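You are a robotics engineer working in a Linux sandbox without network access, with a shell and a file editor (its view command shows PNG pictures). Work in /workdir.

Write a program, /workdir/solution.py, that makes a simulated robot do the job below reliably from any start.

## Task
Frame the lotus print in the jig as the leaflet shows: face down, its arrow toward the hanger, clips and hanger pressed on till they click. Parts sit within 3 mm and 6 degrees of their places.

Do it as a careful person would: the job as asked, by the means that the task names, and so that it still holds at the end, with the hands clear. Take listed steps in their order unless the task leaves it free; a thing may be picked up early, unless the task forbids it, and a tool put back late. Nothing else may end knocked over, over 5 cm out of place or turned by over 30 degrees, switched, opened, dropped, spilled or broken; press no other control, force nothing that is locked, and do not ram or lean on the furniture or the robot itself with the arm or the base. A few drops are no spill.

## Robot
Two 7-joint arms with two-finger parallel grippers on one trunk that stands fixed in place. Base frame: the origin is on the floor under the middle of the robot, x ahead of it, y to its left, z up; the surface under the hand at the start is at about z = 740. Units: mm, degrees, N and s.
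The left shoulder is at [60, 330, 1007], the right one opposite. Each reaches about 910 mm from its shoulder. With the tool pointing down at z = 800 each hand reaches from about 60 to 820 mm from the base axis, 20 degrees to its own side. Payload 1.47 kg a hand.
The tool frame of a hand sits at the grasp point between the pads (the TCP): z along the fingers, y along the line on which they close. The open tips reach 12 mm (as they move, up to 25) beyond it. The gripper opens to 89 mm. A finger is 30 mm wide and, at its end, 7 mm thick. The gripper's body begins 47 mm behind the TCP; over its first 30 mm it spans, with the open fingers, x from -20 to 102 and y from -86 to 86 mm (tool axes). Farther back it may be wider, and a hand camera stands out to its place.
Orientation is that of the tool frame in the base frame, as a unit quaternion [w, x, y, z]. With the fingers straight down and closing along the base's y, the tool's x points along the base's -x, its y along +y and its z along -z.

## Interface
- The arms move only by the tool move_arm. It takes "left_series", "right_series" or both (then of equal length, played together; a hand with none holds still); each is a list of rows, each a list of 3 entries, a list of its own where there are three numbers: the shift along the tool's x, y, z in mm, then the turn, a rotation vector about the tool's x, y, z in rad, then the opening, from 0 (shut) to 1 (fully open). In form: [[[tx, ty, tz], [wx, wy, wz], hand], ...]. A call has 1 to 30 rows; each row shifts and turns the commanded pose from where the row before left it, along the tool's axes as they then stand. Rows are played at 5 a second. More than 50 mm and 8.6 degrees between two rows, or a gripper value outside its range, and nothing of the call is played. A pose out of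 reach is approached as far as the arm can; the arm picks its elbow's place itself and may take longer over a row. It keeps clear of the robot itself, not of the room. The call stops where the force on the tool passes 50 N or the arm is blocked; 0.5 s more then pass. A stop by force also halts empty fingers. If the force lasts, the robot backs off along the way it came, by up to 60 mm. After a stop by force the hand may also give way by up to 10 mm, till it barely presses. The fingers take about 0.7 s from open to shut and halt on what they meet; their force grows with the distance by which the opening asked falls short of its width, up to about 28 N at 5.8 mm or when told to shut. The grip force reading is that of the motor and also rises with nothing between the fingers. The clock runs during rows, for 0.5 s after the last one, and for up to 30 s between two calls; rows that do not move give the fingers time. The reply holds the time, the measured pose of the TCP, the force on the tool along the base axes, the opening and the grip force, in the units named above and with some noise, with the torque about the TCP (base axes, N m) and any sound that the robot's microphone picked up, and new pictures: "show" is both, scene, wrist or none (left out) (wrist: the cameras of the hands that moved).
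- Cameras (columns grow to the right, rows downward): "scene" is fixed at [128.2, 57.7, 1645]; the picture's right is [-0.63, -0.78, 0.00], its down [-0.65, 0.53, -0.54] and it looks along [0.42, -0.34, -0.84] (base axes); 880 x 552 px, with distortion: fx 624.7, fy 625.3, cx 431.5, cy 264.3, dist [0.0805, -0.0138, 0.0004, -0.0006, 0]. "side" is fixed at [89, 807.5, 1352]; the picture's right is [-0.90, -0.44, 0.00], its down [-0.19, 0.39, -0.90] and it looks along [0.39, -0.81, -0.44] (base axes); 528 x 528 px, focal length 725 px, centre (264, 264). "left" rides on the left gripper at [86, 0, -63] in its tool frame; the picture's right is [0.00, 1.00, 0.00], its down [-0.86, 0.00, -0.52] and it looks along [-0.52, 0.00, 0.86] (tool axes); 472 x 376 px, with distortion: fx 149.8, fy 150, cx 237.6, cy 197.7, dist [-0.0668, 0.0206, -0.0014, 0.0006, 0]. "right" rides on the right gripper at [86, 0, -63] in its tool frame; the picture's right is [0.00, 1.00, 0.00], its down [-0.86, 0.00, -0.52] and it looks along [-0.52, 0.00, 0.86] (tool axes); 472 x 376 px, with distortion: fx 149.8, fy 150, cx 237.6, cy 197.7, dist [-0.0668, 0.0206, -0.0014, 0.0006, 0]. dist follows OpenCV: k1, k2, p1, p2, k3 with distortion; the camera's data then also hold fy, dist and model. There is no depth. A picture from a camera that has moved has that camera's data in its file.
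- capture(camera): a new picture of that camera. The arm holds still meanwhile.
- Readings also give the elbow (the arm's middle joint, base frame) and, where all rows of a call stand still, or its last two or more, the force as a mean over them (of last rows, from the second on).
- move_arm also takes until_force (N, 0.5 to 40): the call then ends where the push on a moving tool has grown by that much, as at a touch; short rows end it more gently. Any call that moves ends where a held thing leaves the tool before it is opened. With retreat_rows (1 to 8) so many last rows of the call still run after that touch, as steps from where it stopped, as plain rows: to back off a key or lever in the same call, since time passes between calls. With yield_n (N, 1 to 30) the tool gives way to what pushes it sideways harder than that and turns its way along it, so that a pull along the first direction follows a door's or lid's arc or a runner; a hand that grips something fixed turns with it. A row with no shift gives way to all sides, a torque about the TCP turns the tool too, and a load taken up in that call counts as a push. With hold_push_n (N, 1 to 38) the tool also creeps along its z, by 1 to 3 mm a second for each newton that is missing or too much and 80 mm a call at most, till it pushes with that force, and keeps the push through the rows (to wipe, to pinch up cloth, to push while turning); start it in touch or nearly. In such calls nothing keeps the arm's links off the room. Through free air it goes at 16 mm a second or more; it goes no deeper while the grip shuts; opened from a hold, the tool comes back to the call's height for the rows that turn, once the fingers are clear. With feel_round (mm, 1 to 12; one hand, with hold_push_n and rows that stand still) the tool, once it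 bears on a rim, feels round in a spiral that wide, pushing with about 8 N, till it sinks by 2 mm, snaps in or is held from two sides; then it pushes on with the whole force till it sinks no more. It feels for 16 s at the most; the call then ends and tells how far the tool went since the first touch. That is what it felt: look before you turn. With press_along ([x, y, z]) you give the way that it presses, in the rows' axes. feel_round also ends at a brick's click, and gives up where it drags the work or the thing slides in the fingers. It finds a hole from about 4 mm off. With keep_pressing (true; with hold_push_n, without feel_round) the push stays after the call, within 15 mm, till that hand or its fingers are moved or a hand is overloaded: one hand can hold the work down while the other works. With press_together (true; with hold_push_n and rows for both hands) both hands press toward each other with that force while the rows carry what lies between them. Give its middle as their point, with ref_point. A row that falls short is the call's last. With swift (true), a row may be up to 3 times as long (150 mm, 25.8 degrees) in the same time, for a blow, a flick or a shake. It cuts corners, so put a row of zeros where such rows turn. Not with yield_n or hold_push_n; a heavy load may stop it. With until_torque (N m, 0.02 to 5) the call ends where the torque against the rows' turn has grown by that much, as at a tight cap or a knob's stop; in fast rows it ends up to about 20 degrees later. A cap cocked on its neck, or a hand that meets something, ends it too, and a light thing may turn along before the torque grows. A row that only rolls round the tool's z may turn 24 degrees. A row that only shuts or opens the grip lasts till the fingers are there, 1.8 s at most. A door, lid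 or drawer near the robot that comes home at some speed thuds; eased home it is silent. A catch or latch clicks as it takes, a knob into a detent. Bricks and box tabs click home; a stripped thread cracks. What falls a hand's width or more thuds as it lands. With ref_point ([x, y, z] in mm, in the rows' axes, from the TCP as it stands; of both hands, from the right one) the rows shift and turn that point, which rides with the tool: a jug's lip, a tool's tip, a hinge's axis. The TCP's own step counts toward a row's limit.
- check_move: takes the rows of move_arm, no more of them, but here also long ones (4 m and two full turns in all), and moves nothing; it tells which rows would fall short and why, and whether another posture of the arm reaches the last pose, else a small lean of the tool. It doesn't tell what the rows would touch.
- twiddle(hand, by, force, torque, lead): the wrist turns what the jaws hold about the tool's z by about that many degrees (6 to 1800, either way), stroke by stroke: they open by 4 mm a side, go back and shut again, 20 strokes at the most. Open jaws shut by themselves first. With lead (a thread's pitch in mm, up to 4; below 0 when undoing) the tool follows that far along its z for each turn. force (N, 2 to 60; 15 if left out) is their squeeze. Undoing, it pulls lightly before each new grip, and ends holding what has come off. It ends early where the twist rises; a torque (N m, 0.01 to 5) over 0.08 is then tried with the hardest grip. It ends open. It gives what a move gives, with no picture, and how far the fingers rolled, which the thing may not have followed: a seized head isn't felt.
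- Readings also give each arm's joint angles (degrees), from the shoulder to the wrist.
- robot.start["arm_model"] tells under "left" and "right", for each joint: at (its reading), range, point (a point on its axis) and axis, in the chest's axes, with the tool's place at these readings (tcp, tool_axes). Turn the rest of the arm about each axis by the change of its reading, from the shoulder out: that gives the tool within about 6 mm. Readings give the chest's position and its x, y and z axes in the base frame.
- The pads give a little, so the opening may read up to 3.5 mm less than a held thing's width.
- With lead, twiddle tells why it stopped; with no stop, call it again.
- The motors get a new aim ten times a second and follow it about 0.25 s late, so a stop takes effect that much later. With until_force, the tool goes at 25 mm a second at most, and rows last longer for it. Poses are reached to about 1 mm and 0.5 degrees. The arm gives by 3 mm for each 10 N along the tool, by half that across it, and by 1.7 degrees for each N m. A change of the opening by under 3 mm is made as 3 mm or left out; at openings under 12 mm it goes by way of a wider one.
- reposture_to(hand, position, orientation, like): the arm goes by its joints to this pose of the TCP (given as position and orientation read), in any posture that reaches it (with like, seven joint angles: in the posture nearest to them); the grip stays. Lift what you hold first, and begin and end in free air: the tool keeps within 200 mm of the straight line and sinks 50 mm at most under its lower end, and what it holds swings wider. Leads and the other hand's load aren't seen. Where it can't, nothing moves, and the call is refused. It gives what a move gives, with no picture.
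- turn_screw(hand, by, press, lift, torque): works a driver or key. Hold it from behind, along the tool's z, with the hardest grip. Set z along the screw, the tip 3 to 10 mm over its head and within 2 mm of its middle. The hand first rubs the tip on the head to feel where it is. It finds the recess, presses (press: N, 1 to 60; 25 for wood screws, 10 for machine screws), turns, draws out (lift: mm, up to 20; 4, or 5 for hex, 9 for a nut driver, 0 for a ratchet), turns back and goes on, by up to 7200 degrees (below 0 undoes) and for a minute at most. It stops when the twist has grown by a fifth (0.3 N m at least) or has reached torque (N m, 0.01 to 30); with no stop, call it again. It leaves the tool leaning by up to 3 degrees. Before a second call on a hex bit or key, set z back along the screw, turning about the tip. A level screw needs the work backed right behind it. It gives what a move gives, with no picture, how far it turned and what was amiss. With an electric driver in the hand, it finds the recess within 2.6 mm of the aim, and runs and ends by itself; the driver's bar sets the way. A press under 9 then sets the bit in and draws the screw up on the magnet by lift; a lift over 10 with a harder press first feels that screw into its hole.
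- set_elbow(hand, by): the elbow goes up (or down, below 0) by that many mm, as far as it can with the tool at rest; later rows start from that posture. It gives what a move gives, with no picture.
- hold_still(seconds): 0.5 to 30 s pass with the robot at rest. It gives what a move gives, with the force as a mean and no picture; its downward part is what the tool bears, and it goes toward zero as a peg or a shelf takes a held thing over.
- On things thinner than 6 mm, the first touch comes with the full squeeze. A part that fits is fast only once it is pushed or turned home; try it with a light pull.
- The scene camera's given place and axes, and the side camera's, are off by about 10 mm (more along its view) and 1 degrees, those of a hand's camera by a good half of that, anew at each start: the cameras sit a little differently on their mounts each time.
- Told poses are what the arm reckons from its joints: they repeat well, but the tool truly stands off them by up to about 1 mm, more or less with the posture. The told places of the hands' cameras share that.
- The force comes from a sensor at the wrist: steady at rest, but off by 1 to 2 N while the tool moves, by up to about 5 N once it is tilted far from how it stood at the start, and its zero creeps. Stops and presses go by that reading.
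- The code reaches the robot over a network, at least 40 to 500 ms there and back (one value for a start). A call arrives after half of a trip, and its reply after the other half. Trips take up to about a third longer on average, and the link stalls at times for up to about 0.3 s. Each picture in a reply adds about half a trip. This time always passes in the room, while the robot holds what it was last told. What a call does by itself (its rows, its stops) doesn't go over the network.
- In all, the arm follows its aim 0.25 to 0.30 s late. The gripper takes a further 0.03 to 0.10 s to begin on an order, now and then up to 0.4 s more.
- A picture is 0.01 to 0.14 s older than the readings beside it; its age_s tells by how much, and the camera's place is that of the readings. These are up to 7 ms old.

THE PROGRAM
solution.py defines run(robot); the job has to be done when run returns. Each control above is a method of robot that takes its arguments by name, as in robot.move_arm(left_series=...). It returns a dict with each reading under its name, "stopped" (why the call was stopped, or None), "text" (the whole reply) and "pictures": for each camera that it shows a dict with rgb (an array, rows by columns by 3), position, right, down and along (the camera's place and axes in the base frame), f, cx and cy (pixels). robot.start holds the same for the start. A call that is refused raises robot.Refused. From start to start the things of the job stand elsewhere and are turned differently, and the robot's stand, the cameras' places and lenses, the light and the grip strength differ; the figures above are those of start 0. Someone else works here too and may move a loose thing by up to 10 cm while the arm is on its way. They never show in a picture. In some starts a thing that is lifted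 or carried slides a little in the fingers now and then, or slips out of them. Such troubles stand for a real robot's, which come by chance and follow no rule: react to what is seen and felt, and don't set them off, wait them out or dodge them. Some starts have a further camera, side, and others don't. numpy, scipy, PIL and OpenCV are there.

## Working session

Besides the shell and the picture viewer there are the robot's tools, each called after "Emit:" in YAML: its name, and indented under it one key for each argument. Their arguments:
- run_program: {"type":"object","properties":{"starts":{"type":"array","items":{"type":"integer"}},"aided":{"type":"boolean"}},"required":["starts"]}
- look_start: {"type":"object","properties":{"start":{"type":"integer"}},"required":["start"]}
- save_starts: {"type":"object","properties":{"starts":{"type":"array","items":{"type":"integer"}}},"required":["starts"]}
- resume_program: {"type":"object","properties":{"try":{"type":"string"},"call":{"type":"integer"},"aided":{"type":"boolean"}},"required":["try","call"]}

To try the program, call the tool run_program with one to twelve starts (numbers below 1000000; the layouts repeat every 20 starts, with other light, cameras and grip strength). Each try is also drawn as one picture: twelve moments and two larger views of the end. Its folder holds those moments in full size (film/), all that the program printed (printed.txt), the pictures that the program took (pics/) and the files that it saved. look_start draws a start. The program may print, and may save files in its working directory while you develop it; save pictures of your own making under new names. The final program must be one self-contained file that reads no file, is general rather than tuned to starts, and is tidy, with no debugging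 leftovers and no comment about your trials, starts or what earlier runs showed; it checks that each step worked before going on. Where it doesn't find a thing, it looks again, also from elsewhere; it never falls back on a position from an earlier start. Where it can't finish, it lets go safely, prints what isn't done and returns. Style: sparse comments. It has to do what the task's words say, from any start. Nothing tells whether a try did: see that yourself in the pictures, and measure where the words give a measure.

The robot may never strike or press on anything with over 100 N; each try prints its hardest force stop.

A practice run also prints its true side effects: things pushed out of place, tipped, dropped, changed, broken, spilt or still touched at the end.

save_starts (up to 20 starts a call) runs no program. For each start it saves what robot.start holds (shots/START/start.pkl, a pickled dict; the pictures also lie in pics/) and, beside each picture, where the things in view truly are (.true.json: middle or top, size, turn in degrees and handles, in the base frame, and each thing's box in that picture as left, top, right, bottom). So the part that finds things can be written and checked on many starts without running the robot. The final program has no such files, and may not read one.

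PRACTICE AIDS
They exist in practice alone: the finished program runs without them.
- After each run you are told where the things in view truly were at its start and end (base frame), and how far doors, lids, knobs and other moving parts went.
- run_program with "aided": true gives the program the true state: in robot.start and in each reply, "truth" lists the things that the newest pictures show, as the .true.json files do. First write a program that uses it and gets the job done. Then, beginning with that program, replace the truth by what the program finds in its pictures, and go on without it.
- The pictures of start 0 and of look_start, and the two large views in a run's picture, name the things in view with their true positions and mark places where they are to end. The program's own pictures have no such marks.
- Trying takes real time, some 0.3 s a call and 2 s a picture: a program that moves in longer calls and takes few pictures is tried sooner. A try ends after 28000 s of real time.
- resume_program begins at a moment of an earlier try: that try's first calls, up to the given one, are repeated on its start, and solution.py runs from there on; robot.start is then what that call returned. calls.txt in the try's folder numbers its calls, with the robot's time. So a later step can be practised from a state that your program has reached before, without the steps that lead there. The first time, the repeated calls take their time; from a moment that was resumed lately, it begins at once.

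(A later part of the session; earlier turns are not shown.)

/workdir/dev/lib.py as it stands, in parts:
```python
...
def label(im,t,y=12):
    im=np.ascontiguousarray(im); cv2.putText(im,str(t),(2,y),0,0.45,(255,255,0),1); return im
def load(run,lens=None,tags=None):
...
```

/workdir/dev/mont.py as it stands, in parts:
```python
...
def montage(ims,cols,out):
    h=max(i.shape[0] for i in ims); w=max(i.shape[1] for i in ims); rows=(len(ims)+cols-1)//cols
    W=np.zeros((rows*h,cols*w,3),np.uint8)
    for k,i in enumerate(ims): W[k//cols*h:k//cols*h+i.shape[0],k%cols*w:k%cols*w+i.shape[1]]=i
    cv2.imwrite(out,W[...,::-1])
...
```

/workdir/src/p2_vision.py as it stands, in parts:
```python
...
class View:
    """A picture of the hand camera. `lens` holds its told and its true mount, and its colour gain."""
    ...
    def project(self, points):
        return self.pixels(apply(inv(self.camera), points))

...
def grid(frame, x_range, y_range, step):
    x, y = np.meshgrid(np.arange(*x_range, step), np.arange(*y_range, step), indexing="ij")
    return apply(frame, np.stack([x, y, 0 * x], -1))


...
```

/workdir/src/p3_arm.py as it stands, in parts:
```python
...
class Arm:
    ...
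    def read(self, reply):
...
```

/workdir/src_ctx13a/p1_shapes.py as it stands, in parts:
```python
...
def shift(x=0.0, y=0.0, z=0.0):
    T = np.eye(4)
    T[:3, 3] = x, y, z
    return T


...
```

Emit:
run_program:
  starts: [100,101,103,104,105,106,107,108,109,110,111,118]

```text
start 100: the program ran to its end; ended at 1051 s after 478 calls; force stops 0; side effects: none; picture: runs/029_start100/film.png
truly, at the start (base frame, mm): green framing jig middle [558.0, -240.0, 750.0], turned -90.0 degrees; long frame bar middle [594.0, 140.0, 756.0], turned -2.0 degrees; pinned short frame bar middle [592.0, 74.0, 756.0], turned -2.0 degrees; long frame bar middle [513.0, 6.0, 756.0], turned -1.0 degrees; plain short frame bar middle [588.0, -58.0, 754.0], turned -2.0 degrees; clear pane middle [618.0, -547.0, 812.0], turned 90.0 degrees; cream window mount middle [618.0, -427.0, 811.0], turned 90.0 degrees; lotus print middle [618.0, -607.0, 811.0], turned 90.0 degrees; brown backing board middle [618.0, -485.0, 811.0], turned 174.0 degrees; red dovetail key middle [510.0, -455.0, 754.0], turned 0.0 degrees; red dovetail key middle [516.0, -515.0, 754.0], turned 87.0 degrees; red dovetail key middle [591.0, -460.0, 754.0], turned -160.0 degrees; red dovetail key middle [478.0, -373.0, 749.0], turned -122.0 degrees; black frame clip middle [422.0, -516.0, 755.0], turned 30.0 degrees; black frame clip middle [390.0, -444.0, 747.0], turned -176.0 degrees; black frame clip middle [560.0, -576.0, 755.0], turned -78.0 degrees
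truly, at the end (base frame, mm): green framing jig middle [558.0, -240.0, 750.0], turned -90.0 degrees; long frame bar middle [558.0, -163.0, 762.0], turned 180.0 degrees; pinned short frame bar middle [660.0, -240.0, 762.0], turned 90.0 degrees; long frame bar middle [558.0, -316.0, 762.0], turned 0.0 degrees; plain short frame bar middle [456.0, -240.0, 760.0], turned -90.0 degrees; clear pane middle [560.0, -242.0, 757.0], turned -90.0 degrees; cream window mount middle [557.0, -242.0, 760.0], turned -90.0 degrees; lotus print middle [559.0, -242.0, 762.0], turned -90.0 degrees; brown backing board middle [558.0, -242.0, 765.0], turned -90.0 degrees; red dovetail key middle [663.0, -319.0, 762.0], turned -132.0 degrees; red dovetail key middle [454.0, -319.0, 762.0], turned 136.0 degrees; red dovetail key middle [662.0, -161.0, 762.0], turned 136.0 degrees; red dovetail key middle [454.0, -161.0, 762.0], turned -136.0 degrees; black frame clip middle [513.0, -173.0, 775.0], turned -178.0 degrees; black frame clip middle [603.0, -173.0, 775.0], turned -180.0 degrees; black frame clip middle [604.0, -307.0, 775.0], turned 0.0 degrees
far right key the key slipped out of the fingers
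far right clip the clip slipped out of the fingers
The print is framed.

start 101: the program ran to its end; ended at 1098 s after 476 calls; force stops 0; side effects: none; picture: runs/029_start101/film.png
truly, at the start (base frame, mm): green framing jig middle [508.0, -290.0, 750.0], turned -90.0 degrees; long frame bar middle [506.0, 93.0, 756.0], turned -3.0 degrees; pinned short frame bar middle [502.0, 27.0, 756.0], turned -3.0 degrees; long frame bar middle [498.0, -39.0, 756.0], turned -3.0 degrees; plain short frame bar middle [495.0, -105.0, 754.0], turned -3.0 degrees; clear pane middle [568.0, -597.0, 812.0], turned 90.0 degrees; cream window mount middle [568.0, -477.0, 811.0], turned 90.0 degrees; lotus print middle [568.0, -657.0, 811.0], turned 90.0 degrees; brown backing board middle [568.0, -535.0, 811.0], turned 174.0 degrees; red dovetail key middle [434.0, -566.0, 754.0], turned 43.0 degrees; red dovetail key middle [527.0, -619.0, 754.0], turned -1.0 degrees; red dovetail key middle [373.0, -559.0, 754.0], turned 0.0 degrees; red dovetail key middle [334.0, -534.0, 746.0], turned -109.0 degrees; black frame clip middle [396.0, -431.0, 747.0], turned -90.0 degrees; black frame clip middle [438.0, -475.0, 755.0], turned 126.0 degrees; black frame clip middle [342.0, -647.0, 747.0], turned -172.0 degrees
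truly, at the end (base frame, mm): green framing jig middle [508.0, -290.0, 750.0], turned -90.0 degrees; long frame bar middle [507.0, -214.0, 762.0], turned -180.0 degrees; pinned short frame bar middle [609.0, -289.0, 762.0], turned 90.0 degrees; long frame bar middle [507.0, -366.0, 762.0], turned 0.0 degrees; plain short frame bar middle [406.0, -290.0, 760.0], turned -90.0 degrees; clear pane middle [507.0, -291.0, 757.0], turned -90.0 degrees; cream window mount middle [507.0, -292.0, 760.0], turned -90.0 degrees; lotus print middle [508.0, -291.0, 762.0], turned -90.0 degrees; brown backing board middle [508.0, -291.0, 765.0], turned -90.0 degrees; red dovetail key middle [403.0, -211.0, 762.0], turned -133.0 degrees; red dovetail key middle [611.0, -210.0, 762.0], turned 135.0 degrees; red dovetail key middle [612.0, -369.0, 762.0], turned -135.0 degrees; red dovetail key middle [403.0, -369.0, 762.0], turned -43.0 degrees; black frame clip middle [462.0, -357.0, 775.0], turned 0.0 degrees; black frame clip middle [552.0, -223.0, 775.0], turned -179.0 degrees; black frame clip middle [552.0, -357.0, 775.0], turned 0.0 degrees
mount the mount slipped out of the fingers
The print is framed.

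start 103: the program ran to its end; ended at 1318 s after 603 calls; force stops 0; side effects: none; picture: runs/029_start103/film.png
truly, at the start (base frame, mm): green framing jig middle [558.0, -190.0, 750.0], turned -90.0 degrees; long frame bar middle [560.0, 196.0, 756.0], turned 10.0 degrees; pinned short frame bar middle [571.0, 131.0, 756.0], turned 10.0 degrees; long frame bar middle [582.0, 66.0, 756.0], turned 10.0 degrees; plain short frame bar middle [562.0, -5.0, 754.0], turned -171.0 degrees; clear pane middle [589.0, -498.0, 812.0], turned 88.0 degrees; cream window mount middle [594.0, -378.0, 811.0], turned 88.0 degrees; lotus print middle [587.0, -558.0, 811.0], turned 88.0 degrees; brown backing board middle [592.0, -437.0, 811.0], turned 175.0 degrees; red dovetail key middle [418.0, -315.0, 746.0], turned 169.0 degrees; red dovetail key middle [398.0, -520.0, 754.0], turned -87.0 degrees; red dovetail key middle [458.0, -457.0, 754.0], turned -21.0 degrees; red dovetail key middle [573.0, -408.0, 754.0], turned 107.0 degrees; black frame clip middle [446.0, -376.0, 755.0], turned 75.0 degrees; black frame clip middle [507.0, -341.0, 755.0], turned -67.0 degrees; black frame clip middle [463.0, -419.0, 755.0], turned 105.0 degrees
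truly, at the end (base frame, mm): green framing jig middle [558.0, -190.0, 750.0], turned -90.0 degrees; long frame bar middle [557.0, -113.0, 762.0], turned 180.0 degrees; pinned short frame bar middle [659.0, -189.0, 762.0], turned 90.0 degrees; long frame bar middle [558.0, -266.0, 762.0], turned 0.0 degrees; plain short frame bar middle [456.0, -189.0, 760.0], turned -90.0 degrees; clear pane middle [558.0, -192.0, 757.0], turned -90.0 degrees; cream window mount middle [556.0, -192.0, 760.0], turned -90.0 degrees; lotus print middle [558.0, -192.0, 762.0], turned -90.0 degrees; brown backing board middle [556.0, -191.0, 765.0], turned -90.0 degrees; red dovetail key middle [453.0, -269.0, 762.0], turned -47.0 degrees; red dovetail key middle [662.0, -269.0, 762.0], turned -133.0 degrees; red dovetail key middle [452.0, -111.0, 762.0], turned -135.0 degrees; red dovetail key middle [660.0, -110.0, 762.0], turned 136.0 degrees; black frame clip middle [602.0, -257.0, 775.0], turned 0.0 degrees; black frame clip middle [512.0, -257.0, 775.0], turned 1.0 degrees; black frame clip middle [512.0, -123.0, 775.0], turned -180.0 degrees
far bar the pinned short bar does not go down into the jig
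far left clip the clip slipped out of the fingers
The print is framed.

start 104: the program ran to its end; ended at 1023 s after 482 calls; force stops 0; side effects: none; picture: runs/029_start104/film.png
truly, at the start (base frame, mm): green framing jig middle [508.0, -190.0, 750.0], turned -90.0 degrees; long frame bar middle [497.0, 191.0, 756.0], turned -8.0 degrees; pinned short frame bar middle [488.0, 126.0, 756.0], turned -8.0 degrees; long frame bar middle [478.0, 61.0, 756.0], turned -8.0 degrees; plain short frame bar middle [469.0, -5.0, 754.0], turned -8.0 degrees; clear pane middle [568.0, -497.0, 812.0], turned 90.0 degrees; cream window mount middle [568.0, -377.0, 811.0], turned 90.0 degrees; lotus print middle [568.0, -557.0, 811.0], turned 90.0 degrees; brown backing board middle [568.0, -435.0, 811.0], turned 175.0 degrees; red dovetail key middle [354.0, -377.0, 754.0], turned 135.0 degrees; red dovetail key middle [371.0, -331.0, 746.0], turned -16.0 degrees; red dovetail key middle [452.0, -331.0, 746.0], turned -175.0 degrees; red dovetail key middle [388.0, -543.0, 754.0], turned 11.0 degrees; black frame clip middle [354.0, -418.0, 755.0], turned -156.0 degrees; black frame clip middle [576.0, -408.0, 755.0], turned 84.0 degrees; black frame clip middle [448.0, -468.0, 755.0], turned -159.0 degrees
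truly, at the end (base frame, mm): green framing jig middle [508.0, -190.0, 750.0], turned -90.0 degrees; long frame bar middle [508.0, -114.0, 762.0], turned -180.0 degrees; pinned short frame bar middle [610.0, -189.0, 762.0], turned 90.0 degrees; long frame bar middle [509.0, -266.0, 762.0], turned 0.0 degrees; plain short frame bar middle [406.0, -190.0, 760.0], turned -90.0 degrees; clear pane middle [510.0, -192.0, 757.0], turned -90.0 degrees; cream window mount middle [507.0, -191.0, 760.0], turned -90.0 degrees; lotus print middle [509.0, -191.0, 762.0], turned -90.0 degrees; brown backing board middle [508.0, -191.0, 765.0], turned -90.0 degrees; red dovetail key middle [613.0, -269.0, 762.0], turned -132.0 degrees; red dovetail key middle [403.0, -112.0, 762.0], turned -136.0 degrees; red dovetail key middle [404.0, -269.0, 762.0], turned 138.0 degrees; red dovetail key middle [612.0, -110.0, 762.0], turned 137.0 degrees; black frame clip middle [464.0, -257.0, 775.0], turned -1.0 degrees; black frame clip middle [553.0, -123.0, 775.0], turned 179.0 degrees; black frame clip middle [554.0, -257.0, 775.0], turned 0.0 degrees
The print is framed.

start 105: the program ran to its end; ended at 1329 s after 579 calls; force stops 0; side effects: none; picture: runs/029_start105/film.png
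truly, at the start (base frame, mm): green framing jig middle [558.0, -240.0, 750.0], turned -90.0 degrees; long frame bar middle [544.0, 127.0, 756.0], turned -4.0 degrees; pinned short frame bar middle [539.0, 61.0, 756.0], turned -4.0 degrees; long frame bar middle [534.0, -5.0, 756.0], turned -4.0 degrees; plain short frame bar middle [529.0, -71.0, 754.0], turned -4.0 degrees; clear pane middle [618.0, -546.0, 812.0], turned 90.0 degrees; cream window mount middle [618.0, -427.0, 811.0], turned 90.0 degrees; lotus print middle [618.0, -606.0, 811.0], turned 90.0 degrees; brown backing board middle [618.0, -485.0, 811.0], turned 178.0 degrees; red dovetail key middle [426.0, -391.0, 754.0], turned -179.0 degrees; red dovetail key middle [522.0, -577.0, 754.0], turned -133.0 degrees; red dovetail key middle [378.0, -468.0, 746.0], turned -78.0 degrees; red dovetail key middle [572.0, -396.0, 754.0], turned 128.0 degrees; black frame clip middle [465.0, -438.0, 755.0], turned -80.0 degrees; black frame clip middle [505.0, -467.0, 755.0], turned 167.0 degrees; black frame clip middle [372.0, -558.0, 746.0], turned 112.0 degrees
truly, at the end (base frame, mm): green framing jig middle [558.0, -240.0, 750.0], turned -90.0 degrees; long frame bar middle [557.0, -163.0, 762.0], turned -180.0 degrees; pinned short frame bar middle [660.0, -239.0, 762.0], turned 90.0 degrees; long frame bar middle [558.0, -316.0, 762.0], turned 0.0 degrees; plain short frame bar middle [456.0, -239.0, 760.0], turned -90.0 degrees; clear pane middle [558.0, -241.0, 757.0], turned -90.0 degrees; cream window mount middle [557.0, -241.0, 760.0], turned -90.0 degrees; lotus print middle [557.0, -241.0, 762.0], turned -90.0 degrees; brown backing board middle [559.0, -241.0, 765.0], turned -90.0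 degrees; red dovetail key middle [453.0, -160.0, 762.0], turned 43.0 degrees; red dovetail key middle [662.0, -160.0, 762.0], turned -43.0 degrees; red dovetail key middle [662.0, -318.0, 762.0], turned 44.0 degrees; red dovetail key middle [453.0, -318.0, 762.0], turned -48.0 degrees; black frame clip middle [603.0, -306.0, 775.0], turned -1.0 degrees; black frame clip middle [602.0, -173.0, 775.0], turned -180.0 degrees; black frame clip middle [512.0, -173.0, 775.0], turned -180.0 degrees
far bar the pinned short bar slipped out of the fingers
near right key the key slipped out of the fingers
far left key the key slipped out of the fingers
hanger the hanger slipped out of the fingers
The print is framed.

start 106: the program ran to its end; ended at 947 s after 447 calls; force stops 0; side effects: none; picture: runs/029_start106/film.png
truly, at the start (base frame, mm): green framing jig middle [558.0, -190.0, 750.0], turned -90.0 degrees; long frame bar middle [569.0, 194.0, 756.0], turned -4.0 degrees; pinned short frame bar middle [564.0, 128.0, 756.0], turned -4.0 degrees; long frame bar middle [559.0, 62.0, 756.0], turned -4.0 degrees; plain short frame bar middle [554.0, -4.0, 754.0], turned -4.0 degrees; clear pane middle [618.0, -497.0, 812.0], turned 90.0 degrees; cream window mount middle [618.0, -377.0, 811.0], turned 90.0 degrees; lotus print middle [618.0, -557.0, 811.0], turned 90.0 degrees; brown backing board middle [618.0, -435.0, 811.0], turned 176.0 degrees; red dovetail key middle [451.0, -413.0, 754.0], turned -32.0 degrees; red dovetail key middle [390.0, -361.0, 746.0], turned -85.0 degrees; red dovetail key middle [440.0, -352.0, 754.0], turned -90.0 degrees; red dovetail key middle [554.0, -459.0, 754.0], turned -172.0 degrees; black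 frame clip middle [403.0, -542.0, 755.0], turned -158.0 degrees; black frame clip middle [485.0, -319.0, 746.0], turned -1.0 degrees; black frame clip middle [501.0, -412.0, 755.0], turned 140.0 degrees
truly, at the end (base frame, mm): green framing jig middle [510.0, -167.0, 750.0], turned -89.0 degrees; long frame bar middle [508.0, -92.0, 762.0], turned -179.0 degrees; pinned short frame bar middle [610.0, -167.0, 762.0], turned 91.0 degrees; long frame bar middle [510.0, -244.0, 762.0], turned 1.0 degrees; plain short frame bar middle [408.0, -169.0, 760.0], turned -89.0 degrees; clear pane middle [510.0, -169.0, 757.0], turned -89.0 degrees; cream window mount middle [509.0, -169.0, 760.0], turned -89.0 degrees; lotus print middle [509.0, -169.0, 762.0], turned -89.0 degrees; brown backing board middle [509.0, -169.0, 765.0], turned -89.0 degrees; red dovetail key middle [614.0, -246.0, 762.0], turned -132.0 degrees; red dovetail key middle [406.0, -248.0, 762.0], turned -43.0 degrees; red dovetail key middle [404.0, -91.0, 762.0], turned 45.0 degrees; red dovetail key middle [612.0, -88.0, 762.0], turned 138.0 degrees; black frame clip middle [463.0, -102.0, 775.0], turned -177.0 degrees; black frame clip middle [465.0, -235.0, 775.0], turned 0.0 degrees; black frame clip middle [555.0, -234.0, 775.0], turned 3.0 degrees
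The print is framed.

start 107: the program ran to its end; ended at 1017 s after 465 calls; force stops 0; side effects: none; picture: runs/029_start107/film.png
truly, at the start (base frame, mm): green framing jig middle [508.0, -190.0, 750.0], turned -90.0 degrees; long frame bar middle [485.0, 188.0, 756.0], turned 8.0 degrees; pinned short frame bar middle [494.0, 123.0, 756.0], turned 8.0 degrees; long frame bar middle [503.0, 57.0, 756.0], turned 8.0 degrees; plain short frame bar middle [534.0, -1.0, 754.0], turned 2.0 degrees; clear pane middle [568.0, -497.0, 812.0], turned 90.0 degrees; cream window mount middle [568.0, -377.0, 811.0], turned 90.0 degrees; lotus print middle [568.0, -557.0, 811.0], turned 90.0 degrees; brown backing board middle [568.0, -435.0, 811.0], turned 178.0 degrees; red dovetail key middle [420.0, -418.0, 754.0], turned 126.0 degrees; red dovetail key middle [334.0, -362.0, 749.0], turned 148.0 degrees; red dovetail key middle [560.0, -405.0, 754.0], turned -79.0 degrees; red dovetail key middle [514.0, -405.0, 754.0], turned -135.0 degrees; black frame clip middle [428.0, -365.0, 755.0], turned -90.0 degrees; black frame clip middle [460.0, -317.0, 746.0], turned -36.0 degrees; black frame clip middle [502.0, -338.0, 755.0], turned -35.0 degrees
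truly, at the end (base frame, mm): green framing jig middle [508.0, -190.0, 750.0], turned -90.0 degrees; long frame bar middle [507.0, -114.0, 762.0], turned -180.0 degrees; pinned short frame bar middle [609.0, -190.0, 762.0], turned 90.0 degrees; long frame bar middle [509.0, -267.0, 762.0], turned 0.0 degrees; plain short frame bar middle [406.0, -191.0, 760.0], turned -90.0 degrees; clear pane middle [507.0, -192.0, 757.0], turned -90.0 degrees; cream window mount middle [507.0, -192.0, 760.0], turned -90.0 degrees; lotus print middle [509.0, -192.0, 762.0], turned -90.0 degrees; brown backing board middle [508.0, -191.0, 765.0], turned -90.0 degrees; red dovetail key middle [404.0, -269.0, 762.0], turned -42.0 degrees; red dovetail key middle [403.0, -112.0, 762.0], turned -135.0 degrees; red dovetail key middle [612.0, -111.0, 762.0], turned 135.0 degrees; red dovetail key middle [612.0, -269.0, 762.0], turned 48.0 degrees; black frame clip middle [552.0, -123.0, 775.0], turned -180.0 degrees; black frame clip middle [464.0, -257.0, 775.0], turned -1.0 degrees; black frame clip middle [553.0, -257.0, 775.0], turned 2.0 degrees
far bar the pinned short bar is not where it was
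The print is framed.

start 108: the program ran to its end; ended at 992 s after 447 calls; force stops 0; side effects: none; picture: runs/029_start108/film.png
truly, at the start (base frame, mm): green framing jig middle [504.0, -335.0, 750.0], turned 83.0 degrees; long frame bar middle [525.0, 46.0, 756.0], turned 4.0 degrees; pinned short frame bar middle [529.0, -20.0, 756.0], turned 4.0 degrees; long frame bar middle [533.0, -86.0, 756.0], turned 4.0 degrees; plain short frame bar middle [538.0, -152.0, 754.0], turned 4.0 degrees; clear pane middle [618.0, -647.0, 812.0], turned 90.0 degrees; cream window mount middle [618.0, -527.0, 811.0], turned 90.0 degrees; lotus print middle [618.0, -707.0, 811.0], turned 90.0 degrees; brown backing board middle [618.0, -585.0, 811.0], turned 177.0 degrees; red dovetail key middle [483.0, -589.0, 754.0], turned -34.0 degrees; red dovetail key middle [533.0, -613.0, 754.0], turned 51.0 degrees; red dovetail key middle [451.0, -629.0, 754.0], turned 178.0 degrees; red dovetail key middle [389.0, -634.0, 750.0], turned 34.0 degrees; black frame clip middle [468.0, -498.0, 755.0], turned 138.0 degrees; black frame clip middle [493.0, -552.0, 755.0], turned 115.0 degrees; black frame clip middle [404.0, -571.0, 755.0], turned 11.0 degrees
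truly, at the end (base frame, mm): green framing jig middle [475.0, -340.0, 750.0], turned 82.0 degrees; long frame bar middle [486.0, -265.0, 762.0], turned 173.0 degrees; pinned short frame bar middle [575.0, -353.0, 762.0], turned 82.0 degrees; long frame bar middle [465.0, -416.0, 762.0], turned -8.0 degrees; plain short frame bar middle [374.0, -327.0, 760.0], turned -98.0 degrees; clear pane middle [476.0, -342.0, 757.0], turned -98.0 degrees; cream window mount middle [475.0, -342.0, 760.0], turned -98.0 degrees; lotus print middle [473.0, -341.0, 762.0], turned -98.0 degrees; brown backing board middle [475.0, -341.0, 765.0], turned -98.0 degrees; red dovetail key middle [382.0, -249.0, 762.0], turned 35.0 degrees; red dovetail key middle [589.0, -276.0, 762.0], turned -53.0 degrees; red dovetail key middle [567.0, -432.0, 762.0], turned 37.0 degrees; red dovetail key middle [361.0, -405.0, 762.0], turned 131.0 degrees; black frame clip middle [421.0, -400.0, 775.0], turned -8.0 degrees; black frame clip middle [529.0, -280.0, 775.0], turned 170.0 degrees; black frame clip middle [440.0, -269.0, 775.0], turned 172.0 degrees
right bar the jig cannot be made out
The print is framed.

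start 109: the program ran to its end; ended at 976 s after 455 calls; force stops 0; side effects: none; picture: runs/029_start109/film.png
truly, at the start (base frame, mm): green framing jig middle [458.0, -290.0, 750.0], turned -90.0 degrees; long frame bar middle [471.0, 78.0, 756.0], turned 5.0 degrees; pinned short frame bar middle [458.0, 1.0, 756.0], turned 6.0 degrees; long frame bar middle [483.0, -53.0, 756.0], turned 5.0 degrees; plain short frame bar middle [489.0, -119.0, 754.0], turned 5.0 degrees; clear pane middle [508.0, -617.0, 812.0], turned 87.0 degrees; cream window mount middle [515.0, -497.0, 811.0], turned 87.0 degrees; lotus print middle [505.0, -677.0, 811.0], turned 87.0 degrees; brown backing board middle [512.0, -556.0, 811.0], turned 172.0 degrees; red dovetail key middle [415.0, -515.0, 754.0], turned -67.0 degrees; red dovetail key middle [393.0, -612.0, 754.0], turned -104.0 degrees; red dovetail key middle [316.0, -569.0, 754.0], turned -3.0 degrees; red dovetail key middle [451.0, -435.0, 746.0], turned 173.0 degrees; black frame clip middle [376.0, -478.0, 755.0], turned -93.0 degrees; black frame clip middle [374.0, -525.0, 755.0], turned -93.0 degrees; black frame clip middle [310.0, -603.0, 755.0], turned -99.0 degrees
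truly, at the end (base frame, mm): green framing jig middle [458.0, -290.0, 750.0], turned -90.0 degrees; long frame bar middle [459.0, -213.0, 762.0], turned -180.0 degrees; pinned short frame bar middle [560.0, -289.0, 762.0], turned 90.0 degrees; long frame bar middle [459.0, -366.0, 762.0], turned 0.0 degrees; plain short frame bar middle [356.0, -289.0, 760.0], turned -90.0 degrees; clear pane middle [460.0, -292.0, 757.0], turned -90.0 degrees; cream window mount middle [458.0, -292.0, 760.0], turned -90.0 degrees; lotus print middle [457.0, -292.0, 762.0], turned -90.0 degrees; brown backing board middle [457.0, -291.0, 765.0], turned -90.0 degrees; red dovetail key middle [562.0, -210.0, 762.0], turned 135.0 degrees; red dovetail key middle [354.0, -369.0, 762.0], turned 135.0 degrees; red dovetail key middle [563.0, -368.0, 762.0], turned 49.0 degrees; red dovetail key middle [354.0, -210.0, 762.0], turned 42.0 degrees; black frame clip middle [504.0, -357.0, 775.0], turned 0.0 degrees; black frame clip middle [414.0, -357.0, 775.0], turned 0.0 degrees; black frame clip middle [414.0, -223.0, 775.0], turned -180.0 degrees
The print is framed.

start 110: the program ran to its end; ended at 1030 s after 444 calls; force stops 0; side effects: none; picture: runs/029_start110/film.png
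truly, at the start (base frame, mm): green framing jig middle [508.0, -190.0, 750.0], turned -90.0 degrees; long frame bar middle [494.0, 182.0, 756.0], turned -6.0 degrees; pinned short frame bar middle [487.0, 117.0, 756.0], turned -6.0 degrees; long frame bar middle [480.0, 51.0, 756.0], turned -6.0 degrees; plain short frame bar middle [472.0, -14.0, 754.0], turned -6.0 degrees; clear pane middle [568.0, -497.0, 812.0], turned 90.0 degrees; cream window mount middle [568.0, -377.0, 811.0], turned 90.0 degrees; lotus print middle [568.0, -557.0, 811.0], turned 90.0 degrees; brown backing board middle [568.0, -435.0, 811.0], turned 175.0 degrees; red dovetail key middle [338.0, -367.0, 746.0], turned -13.0 degrees; red dovetail key middle [406.0, -416.0, 754.0], turned 6.0 degrees; red dovetail key middle [373.0, -459.0, 754.0], turned 0.0 degrees; red dovetail key middle [378.0, -380.0, 754.0], turned 121.0 degrees; black frame clip middle [477.0, -318.0, 746.0], turned -24.0 degrees; black frame clip middle [552.0, -328.0, 746.0], turned -9.0 degrees; black frame clip middle [378.0, -522.0, 755.0], turned 72.0 degrees
truly, at the end (base frame, mm): green framing jig middle [508.0, -190.0, 750.0], turned -90.0 degrees; long frame bar middle [507.0, -114.0, 762.0], turned 180.0 degrees; pinned short frame bar middle [609.0, -191.0, 762.0], turned 90.0 degrees; long frame bar middle [508.0, -267.0, 762.0], turned 0.0 degrees; plain short frame bar middle [406.0, -190.0, 760.0], turned -90.0 degrees; clear pane middle [508.0, -192.0, 757.0], turned -90.0 degrees; cream window mount middle [506.0, -192.0, 760.0], turned -90.0 degrees; lotus print middle [507.0, -191.0, 762.0], turned -90.0 degrees; brown backing board middle [508.0, -191.0, 765.0], turned -90.0 degrees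; red dovetail key middle [403.0, -111.0, 762.0], turned 46.0 degrees; red dovetail key middle [611.0, -112.0, 762.0], turned -45.0 degrees; red dovetail key middle [612.0, -270.0, 762.0], turned 46.0 degrees; red dovetail key middle [403.0, -269.0, 762.0], turned 136.0 degrees; black frame clip middle [553.0, -257.0, 775.0], turned -1.0 degrees; black frame clip middle [552.0, -124.0, 775.0], turned -180.0 degrees; black frame clip middle [463.0, -257.0, 775.0], turned 0.0 degrees
near right clip the clip is not where it was
far right clip the clip was missed by the fingers
The print is framed.

start 111: the program ran to its end; ended at 1105 s after 522 calls; force stops 0; side effects: none; picture: runs/029_start111/film.png
truly, at the start (base frame, mm): green framing jig middle [558.0, -190.0, 750.0], turned -90.0 degrees; long frame bar middle [575.0, 194.0, 756.0], turned 11.0 degrees; pinned short frame bar middle [588.0, 130.0, 756.0], turned 11.0 degrees; long frame bar middle [601.0, 65.0, 756.0], turned 11.0 degrees; plain short frame bar middle [579.0, -15.0, 754.0], turned -167.0 degrees; clear pane middle [618.0, -496.0, 812.0], turned 90.0 degrees; cream window mount middle [618.0, -377.0, 811.0], turned 90.0 degrees; lotus print middle [618.0, -556.0, 811.0], turned 90.0 degrees; brown backing board middle [618.0, -435.0, 811.0], turned 177.0 degrees; red dovetail key middle [384.0, -482.0, 749.0], turned -14.0 degrees; red dovetail key middle [400.0, -529.0, 754.0], turned -109.0 degrees; red dovetail key middle [498.0, -476.0, 754.0], turned -135.0 degrees; red dovetail key middle [495.0, -524.0, 754.0], turned -106.0 degrees; black frame clip middle [420.0, -437.0, 755.0], turned 157.0 degrees; black frame clip middle [626.0, -342.0, 755.0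], turned -58.0 degrees; black frame clip middle [555.0, -342.0, 755.0], turned -32.0 degrees
truly, at the end (base frame, mm): green framing jig middle [558.0, -190.0, 750.0], turned -90.0 degrees; long frame bar middle [558.0, -114.0, 762.0], turned -180.0 degrees; pinned short frame bar middle [660.0, -190.0, 762.0], turned 90.0 degrees; long frame bar middle [557.0, -266.0, 762.0], turned 0.0 degrees; plain short frame bar middle [456.0, -190.0, 760.0], turned -90.0 degrees; clear pane middle [559.0, -192.0, 757.0], turned -90.0 degrees; cream window mount middle [557.0, -192.0, 760.0], turned -90.0 degrees; lotus print middle [558.0, -192.0, 762.0], turned -90.0 degrees; brown backing board middle [557.0, -191.0, 765.0], turned -90.0 degrees; red dovetail key middle [662.0, -269.0, 762.0], turned 43.0 degrees; red dovetail key middle [662.0, -111.0, 762.0], turned -45.0 degrees; red dovetail key middle [454.0, -111.0, 762.0], turned -137.0 degrees; red dovetail key middle [453.0, -269.0, 762.0], turned 132.0 degrees; black frame clip middle [603.0, -123.0, 775.0], turned 180.0 degrees; black frame clip middle [602.0, -257.0, 775.0], turned 1.0 degrees; black frame clip middle [513.0, -123.0, 775.0], turned -180.0 degrees
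near left clip the clip is not where it was
The print is framed.

start 118: the program ran to its end; ended at 1309 s after 564 calls; force stops 0; side effects: none; picture: runs/029_start118/film.png
truly, at the start (base frame, mm): green framing jig middle [458.0, -240.0, 750.0], turned -90.0 degrees; long frame bar middle [437.0, 125.0, 756.0], turned -1.0 degrees; pinned short frame bar middle [436.0, 59.0, 756.0], turned -1.0 degrees; long frame bar middle [435.0, -7.0, 756.0], turned -1.0 degrees; plain short frame bar middle [434.0, -73.0, 754.0], turned -1.0 degrees; clear pane middle [518.0, -547.0, 812.0], turned 90.0 degrees; cream window mount middle [518.0, -427.0, 811.0], turned 90.0 degrees; lotus print middle [518.0, -607.0, 811.0], turned 90.0 degrees; brown backing board middle [518.0, -485.0, 811.0], turned 173.0 degrees; red dovetail key middle [391.0, -458.0, 754.0], turned 22.0 degrees; red dovetail key middle [290.0, -516.0, 750.0], turned -1.0 degrees; red dovetail key middle [373.0, -367.0, 746.0], turned -4.0 degrees; red dovetail key middle [533.0, -450.0, 754.0], turned 56.0 degrees; black frame clip middle [326.0, -517.0, 755.0], turned 2.0 degrees; black frame clip middle [289.0, -385.0, 747.0], turned -5.0 degrees; black frame clip middle [323.0, -446.0, 755.0], turned -80.0 degrees
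truly, at the end (base frame, mm): green framing jig middle [458.0, -240.0, 750.0], turned -90.0 degrees; long frame bar middle [458.0, -165.0, 762.0], turned -180.0 degrees; pinned short frame bar middle [559.0, -240.0, 762.0], turned 90.0 degrees; long frame bar middle [457.0, -317.0, 762.0], turned 0.0 degrees; plain short frame bar middle [356.0, -241.0, 760.0], turned -90.0 degrees; clear pane middle [459.0, -242.0, 757.0], turned -90.0 degrees; cream window mount middle [457.0, -242.0, 760.0], turned -90.0 degrees; lotus print middle [458.0, -242.0, 762.0], turned -90.0 degrees; brown backing board middle [458.0, -239.0, 765.0], turned -90.0 degrees; red dovetail key middle [561.0, -319.0, 762.0], turned -136.0 degrees; red dovetail key middle [354.0, -163.0, 762.0], turned -138.0 degrees; red dovetail key middle [353.0, -320.0, 762.0], turned -45.0 degrees; red dovetail key middle [562.0, -161.0, 762.0], turned -45.0 degrees; black frame clip middle [503.0, -174.0, 775.0], turned -180.0 degrees; black frame clip middle [412.0, -307.0, 775.0], turned -2.0 degrees; black frame clip middle [413.0, -175.0, 775.0], turned 180.0 degrees
backing the backing does not lie flat in the rebate
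hanger the hanger slipped out of the fingers
hanger the hanger slipped out of the fingers
The print is framed.
```

```bash
cd /workdir; cat > dev/ends.py <<'E'
import sys; sys.path.insert(0,'/workdir/dev')
exec(open('/workdir/dev/lib.py').read())
from PIL import Image
rs=sorted(glob.glob('/workdir/runs/%s_start*'%sys.argv[1]))
print(os.listdir(rs[0]+'/film')); print(Image.open(rs[0]+'/film.png').size)
E
python3 dev/ends.py 029
```

```text
['09_775s.png', '05_254s.png', '08_662s.png', '11_1051s.png', '02_91s.png', '00_0s.png', '01_38s.png', '06_348s.png', '03_125s.png', '04_179s.png', '10_906s.png', '07_479s.png']
(1280, 1000)
```

View /workdir/runs/029_start108/film.png

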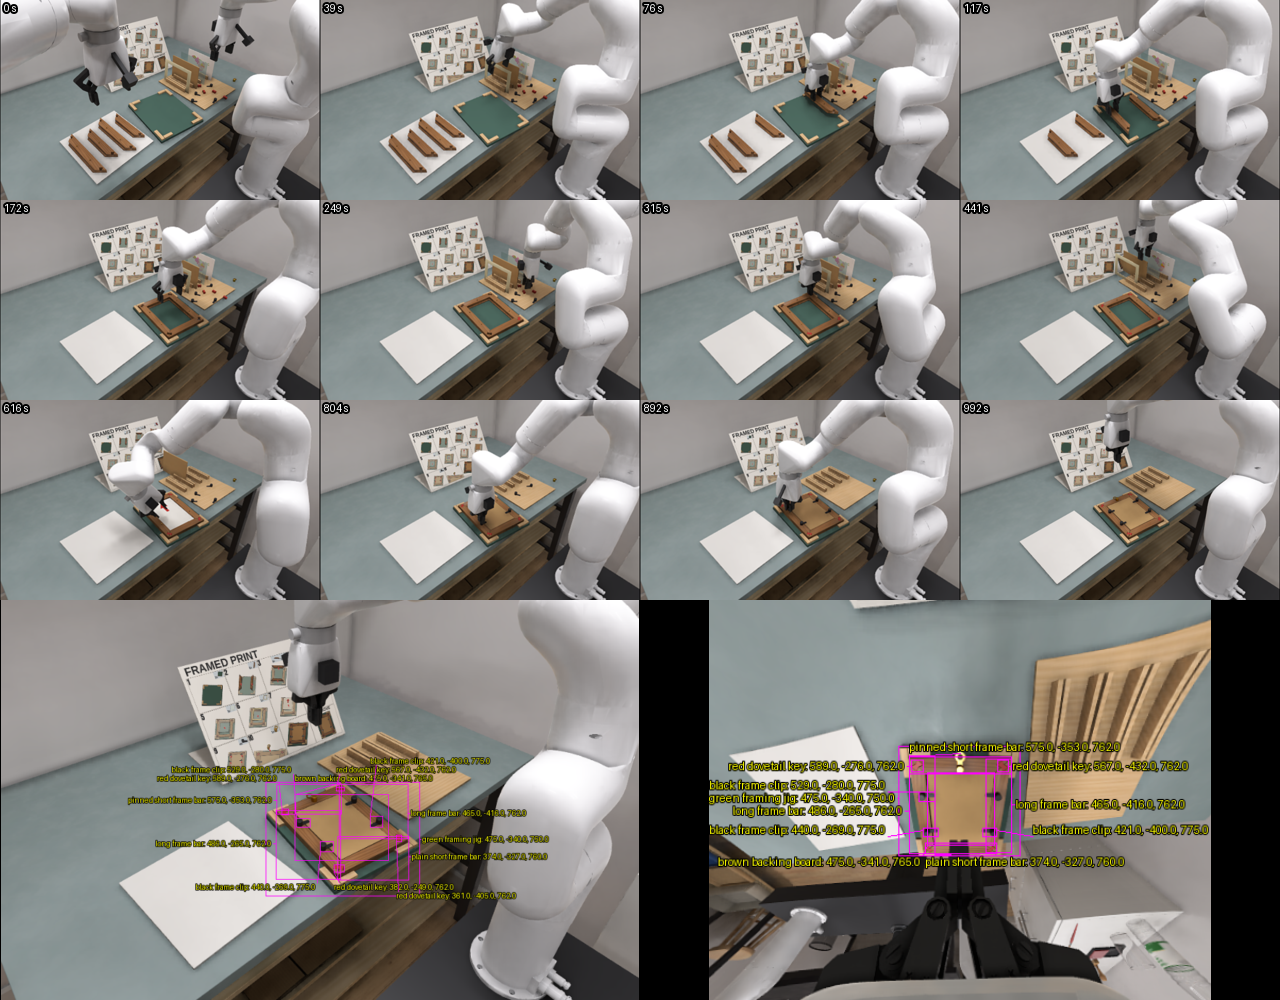

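```bash
cd /workdir && cat > dev/ends.py <<'E'
import sys; sys.path.insert(0,'/workdir/dev')
exec(open('/workdir/dev/lib.py').read())
ims=[]
for r in sorted(glob.glob('/workdir/runs/%s_start*'%sys.argv[1])):
    f=sorted(glob.glob(r+'/views/*.pkl'))[-1]
    p,w,tag,truth,*more=pickle.load(open(f,'rb')); st=more[1]; v=View(p,more[0],w,st['lens'])
    pts=grid(st['jig']@shift(z=22),(-145,145),(-120,120),0.75)[::-1,::-1]
    uv=v.project(pts).astype(np.float32)
    ims.append(label(cv2.remap(v.rgb,uv[...,0],uv[...,1],cv2.INTER_CUBIC),os.path.basename(r)))
montage(ims,4,'/tmp/v.png')
E
python3 dev/ends.py 029; for s in 103 118 108; do echo == $s; grep -v "File \|\^\|~\|^    \|^$\|Traceback" runs/029_start$s/log.txt > /tmp/l$s; done; sed -n '/CKPT far bar/,/CKPT near right key/p' /tmp/l103 | cut -c1-170;  sed -n '/CKPT backing/,/CKPT parts/p' /tmp/l118 | cut -c1-200; sed -n '/CKPT right bar/,/CKPT left bar/p' /tmp/l108 | cut -c1-170
```

```text
== 103
== 118
== 108
[c61 p30] CKPT far bar 61
[c62 p31] bar again [ 0.29 -0.55 -0.  ] [-0.09  0.   -0.11] 0.95
[c64 p31] take pinned short bar 28.0 28.1 [ 0.24  0.04 -0.17] [ 0.2 -1.  -0.1]
[c65 p32] jig [ 0.2  -0.92  0.  ] 0.97 96.0
[c65 p32] in hand pinned short bar [-0.03 -0.   -0.32  0.03  0.02  0.07] [0.88 0.87 0.81 0.74]
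[c67 p32] bar down [ 0.3  -0.96 16.18] [0.1 0.5 0.6] [-0.05, 0.02, 0.01]
[c69 p32] bar down [-0.52 -1.66 16.23] [0.6 0.7 0.5] [-0.05, 0.04, -0.01]
[c71 p32] bar down [ 1.43 -1.92 15.53] [0.1 0.1 0.4] [0.0, -0.01, -0.01]
[c73 p32] bar down [-0.52 -1.77 16.63] [0.3 0.5 0.8] [0.01, 0.0, -0.01]
[c74 p33] jig [0.3  0.32 0.  ] 0.96 96.0
[c74 p33] in hand pinned short bar [ 0.    0.05 -0.05  0.03  0.04 -0.01] [0.89 0.84 0.76 0.76]
[c76 p33] bar down [-0.21 -1.6  15.88] [0.3 0.4 0.4] [-0.03, 0.02, -0.01]
[c78 p33] bar down [ 2.13 -2.03 15.84] [0.1 0.  0.4] [0.01, 0.0, -0.01]
[c80 p33] bar down [-2.25  1.56  6.02] [0.7 0.4 0.5] [-0.15, 0.0, 0.01]
[c81 p33] bar pressed [-1.4   1.41  4.11] [0.7 0.1 1.2] [-0.14, 0.06, -0.01]
[c83 p33] bar down [ 4.25 -2.39 15.19] [ 2.6 -1.4 -0.9] [-0.16, -0.09, -0.14]
[c85 p33] bar down [-3.81  0.42  9.63] [ 0.6  1.  -0.3] [-0.03, 0.0, 0.03]
[c87 p33] bar down [ 0.34 -1.83 10.76] [ 0.2 -0.2  0.2] [-0.01, 0.06, 0.03]
[c89 p33] bar down [-0.05 -0.06  4.33] [ 0.4 -0.1  0.3] [0.01, 0.06, 0.01]
[c90 p33] bar pressed [ 0.04 -0.26  4.01] [0.2 0.  0.8] [0.03, 0.05, 0.01]
<run_path>.Lost: the pinned short bar does not go down into the jig
[c94 p35] jig [-0.45  0.45  0.  ] 0.97 117.0
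[c94 p35] fallen bar [(np.float64(0.74), '(676.1 -188.0 752.3 y90.2 t0.0)'), (np.float64(0.74), '(676.1 -188.0 752.3 y90.2 t0.0)'), (np.float64(0.73), '(676.1 -188.0 752.
[c97 p35] felt bar 768.44 (676.1 -188.0 752.3 y90.2 t0.0) 0.1
[c98 p36] jig [0.6  0.48 0.  ] 0.76 135.0
[c98 p36] jig [0.6  0.48 0.  ] 0.76 135.0
[c98 p36] bar seated far bar [ 0.65 -0.17  0.23] [-0.11 -0.06  0.13] 0.96 0.37 0.96 0.96
[c98 p36] CKPT near right key 98
[c308 p74] CKPT backing 308
[c310 p75] rack [-1.41 -0.21  0.  ] 0.84 206.0
[c313 p75] take backing 4.0 4.5 [-0.62 -0.46  0.6 ] [ 0.   0.5 -0.3]
[c314 p75] slid backing -10 -11.2 [ 0.2  0.5 -1.2]
[c316 p76] jig [-0.04  0.62  0.  ] 0.89 134.0
[c319 p76] sheet corner backing [0.56 0.18 3.91] [ 0.3 -0.2 -1.7] [-0.01, 0.02, -0.04]
[c321 p76] sheet wall True [8.76 0.35 5.75] [ 1.4  0.  -1.5] [-0.06, -0.15, 0.08]
[c323 p76] sheet level True 1.74 [10.25  0.92  5.92] [ 0.2  0.2 -1.6] [-0.07, -0.01, -0.02]
[c325 p76] sheet foot True [8.22 8.47 5.65] [ 0.1 -0.1 -1.5] [-0.13, -0.04, -0.05]
[c331 p77] jig [-0.27 -0.68 -0.  ] 0.88 115.0
[c335 p77] sheet heights backing [5.11 0.47] -0.2 False
<run_path>.Lost: the backing does not lie flat in the rebate
[c339 p80] jig [0.15 0.46 0.  ] 0.93 124.0
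[c339 p80] sheet fits backing [0.78 0.78 0.78 0.78 0.78] ['(456.2 -232.3 766.2 y-0.4 t3.2)', '(456.1 -232.3 766.3 y-0.4 t3.3)', '(456.2 -232.2 766.2 y-0.3 t3.2)']
[c339 p80] sheet found backing (-0.8 7.8 14.7 y-0.4 t3.2) (-59.8 189.3 17.1 y-0.6 t86.8) 0
[c339 p80] fallen sheet [-0.82  7.73  3.69] None
[c342 p80] shoved (456.6 -196.2 789.3 y-179.9 t175.0) 0.28 0.58 [-0.11 -0.86  0.18] [-0.2  0.7 -0.7]
[c347 p83] jig [0.11 0.35 0.  ] 0.91 126.0
[c347 p83] sheet fits backing [0.7 0.7 0.7 0.7 0.7] ['(456.6 -240.5 762.8 y0.3 t0.8)', '(456.6 -240.5 762.8 y0.3 t0.8)', '(456.6 -240.5 762.8 y0.3 t0.8)']
[c347 p83] sheet found backing (-0.5 -0.7 11.3 y0.2 t0.8) (-58.7 181.0 16.5 y0.1 t89.3) 0
[c348 p84] jig [-0.53 -0.65 -0.  ] 0.89 114.0
[c352 p84] sheet heights backing [0.31 0.27] 0.73 False
[c352 p84] CKPT parts 352
[c23 p18] CKPT right bar 23
[c24 p19] bar again [-0.14  0.31  0.13] [-0.04  0.01 -0.1 ] 0.95
[c26 p19] take long bar 28.0 28.1 [-0.02 -0.59 -0.74] [-0.6  0.5  0.3]
[c27 p20] jig [-0.36  0.9   0.  ] 0.14 158.0
[c27 p20] jig [-1.8 -0.1 -0. ] 0.2 136.0
[c28 p21] jig [-1.99 -0.37  0.  ] 0.26 133.0
[c28 p21] jig [-8.22 -8.44  0.  ] 0.64 132.0
[c29 p22] jig [0.55 0.41 0.  ] 0.4 149.0
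[c29 p22] jig [-1.89  0.5   0.  ] 0.43 161.0
[c30 p23] jig [-0.47 -0.19  0.  ] 0.5 134.0
[c30 p23] jig [-3.21 -0.06  0.  ] 0.61 134.0
[c31 p24] jig [1.1  0.23 0.  ] 0.47 145.0
[c31 p24] jig [-1.    0.03  0.  ] 0.43 159.0
[c32 p25] jig [-0.26  0.27  0.  ] 0.54 134.0
[c32 p25] jig [-0.29  0.26  0.  ] 0.54 134.0
[c32 p25] rough jig (475.0 -340.0 748.4 y-8.0 t0.0) 0.68
[c32 p25] jig [0.22 0.08 0.  ] 0.76 128.0
[c32 p25] jig [0.22 0.07 0.  ] 0.75 128.0
<run_path>.Trouble: the jig cannot be made out
[c33 p26] jig [-0.14 -0.85  0.  ] 0.65 144.0
[c33 p26] jig [-0.14 -0.84  0.  ] 0.65 144.0
[c33 p26] in hand long bar [-1.12  0.22 -0.57  0.01 -0.06 -0.11] [0.79 0.85 0.75 0.76]
[c35 p26] bar down [ 0.22 -0.16  0.9 ] [-0.3  0.4  0.3] [-0.04, -0.09, 0.03]
[c38 p27] jig [0.53 0.81 0.  ] 0.71 194.0
[c38 p27] jig [0.51 0.81 0.  ] 0.71 194.0
[c38 p27] bar seated right bar [ 0.72 -0.18  0.51] [ 0.    0.01 -0.24] 0.88 0.68 0.88 0.91
[c38 p27] CKPT left bar 38
```

View /tmp/v.png

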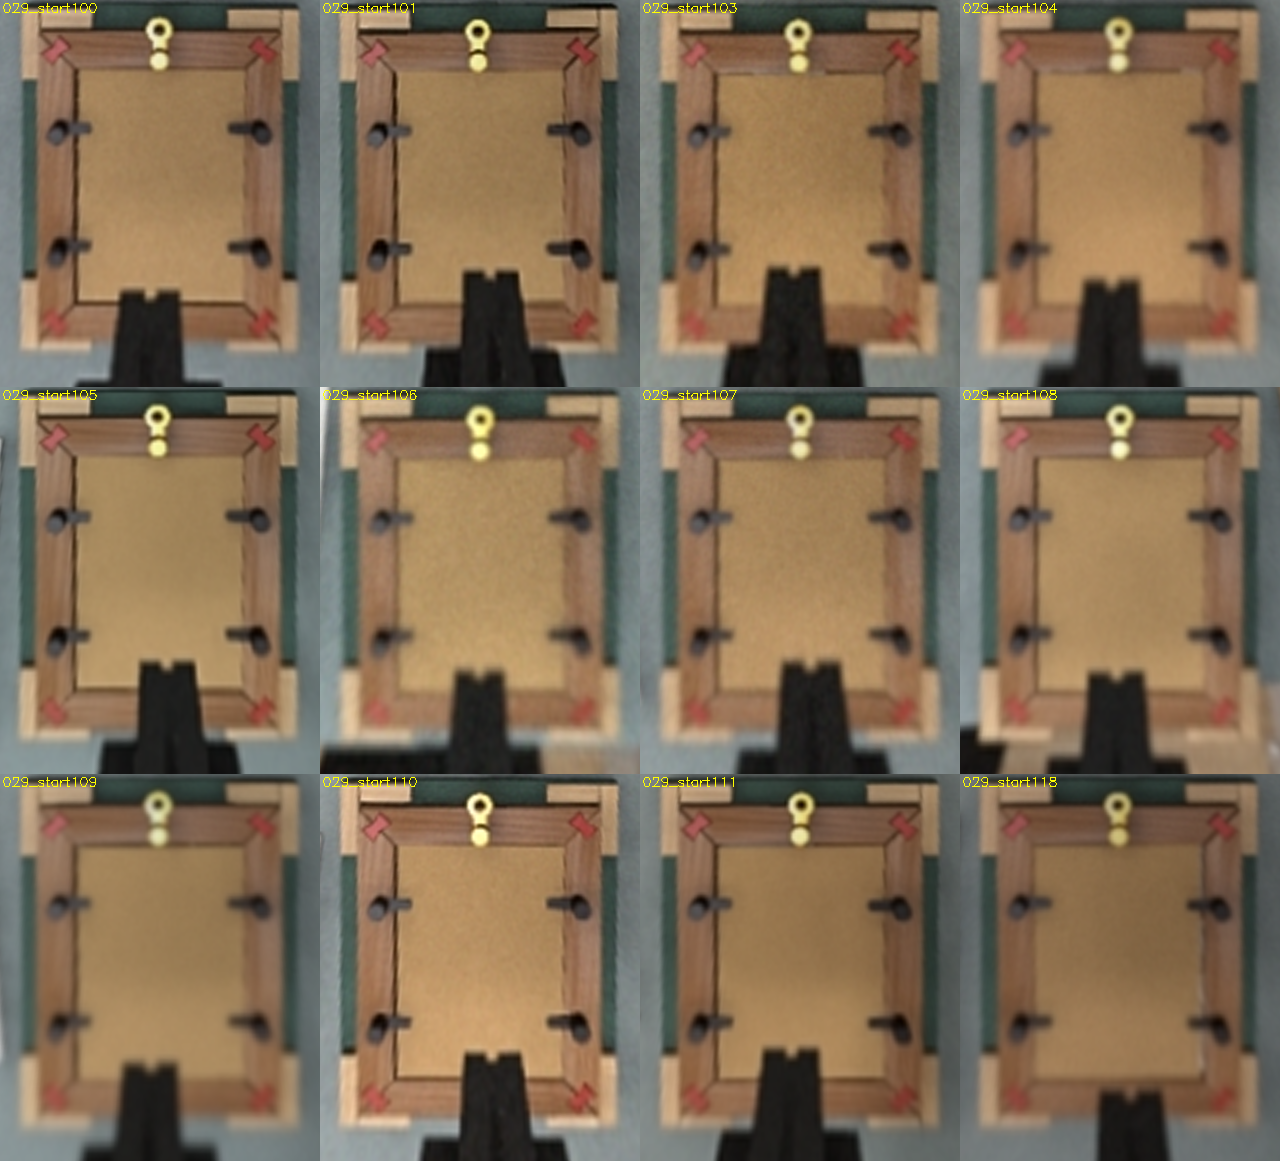

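```bash
cd /workdir && cp -r src src_ctx13b
```

```text
(no output)
```

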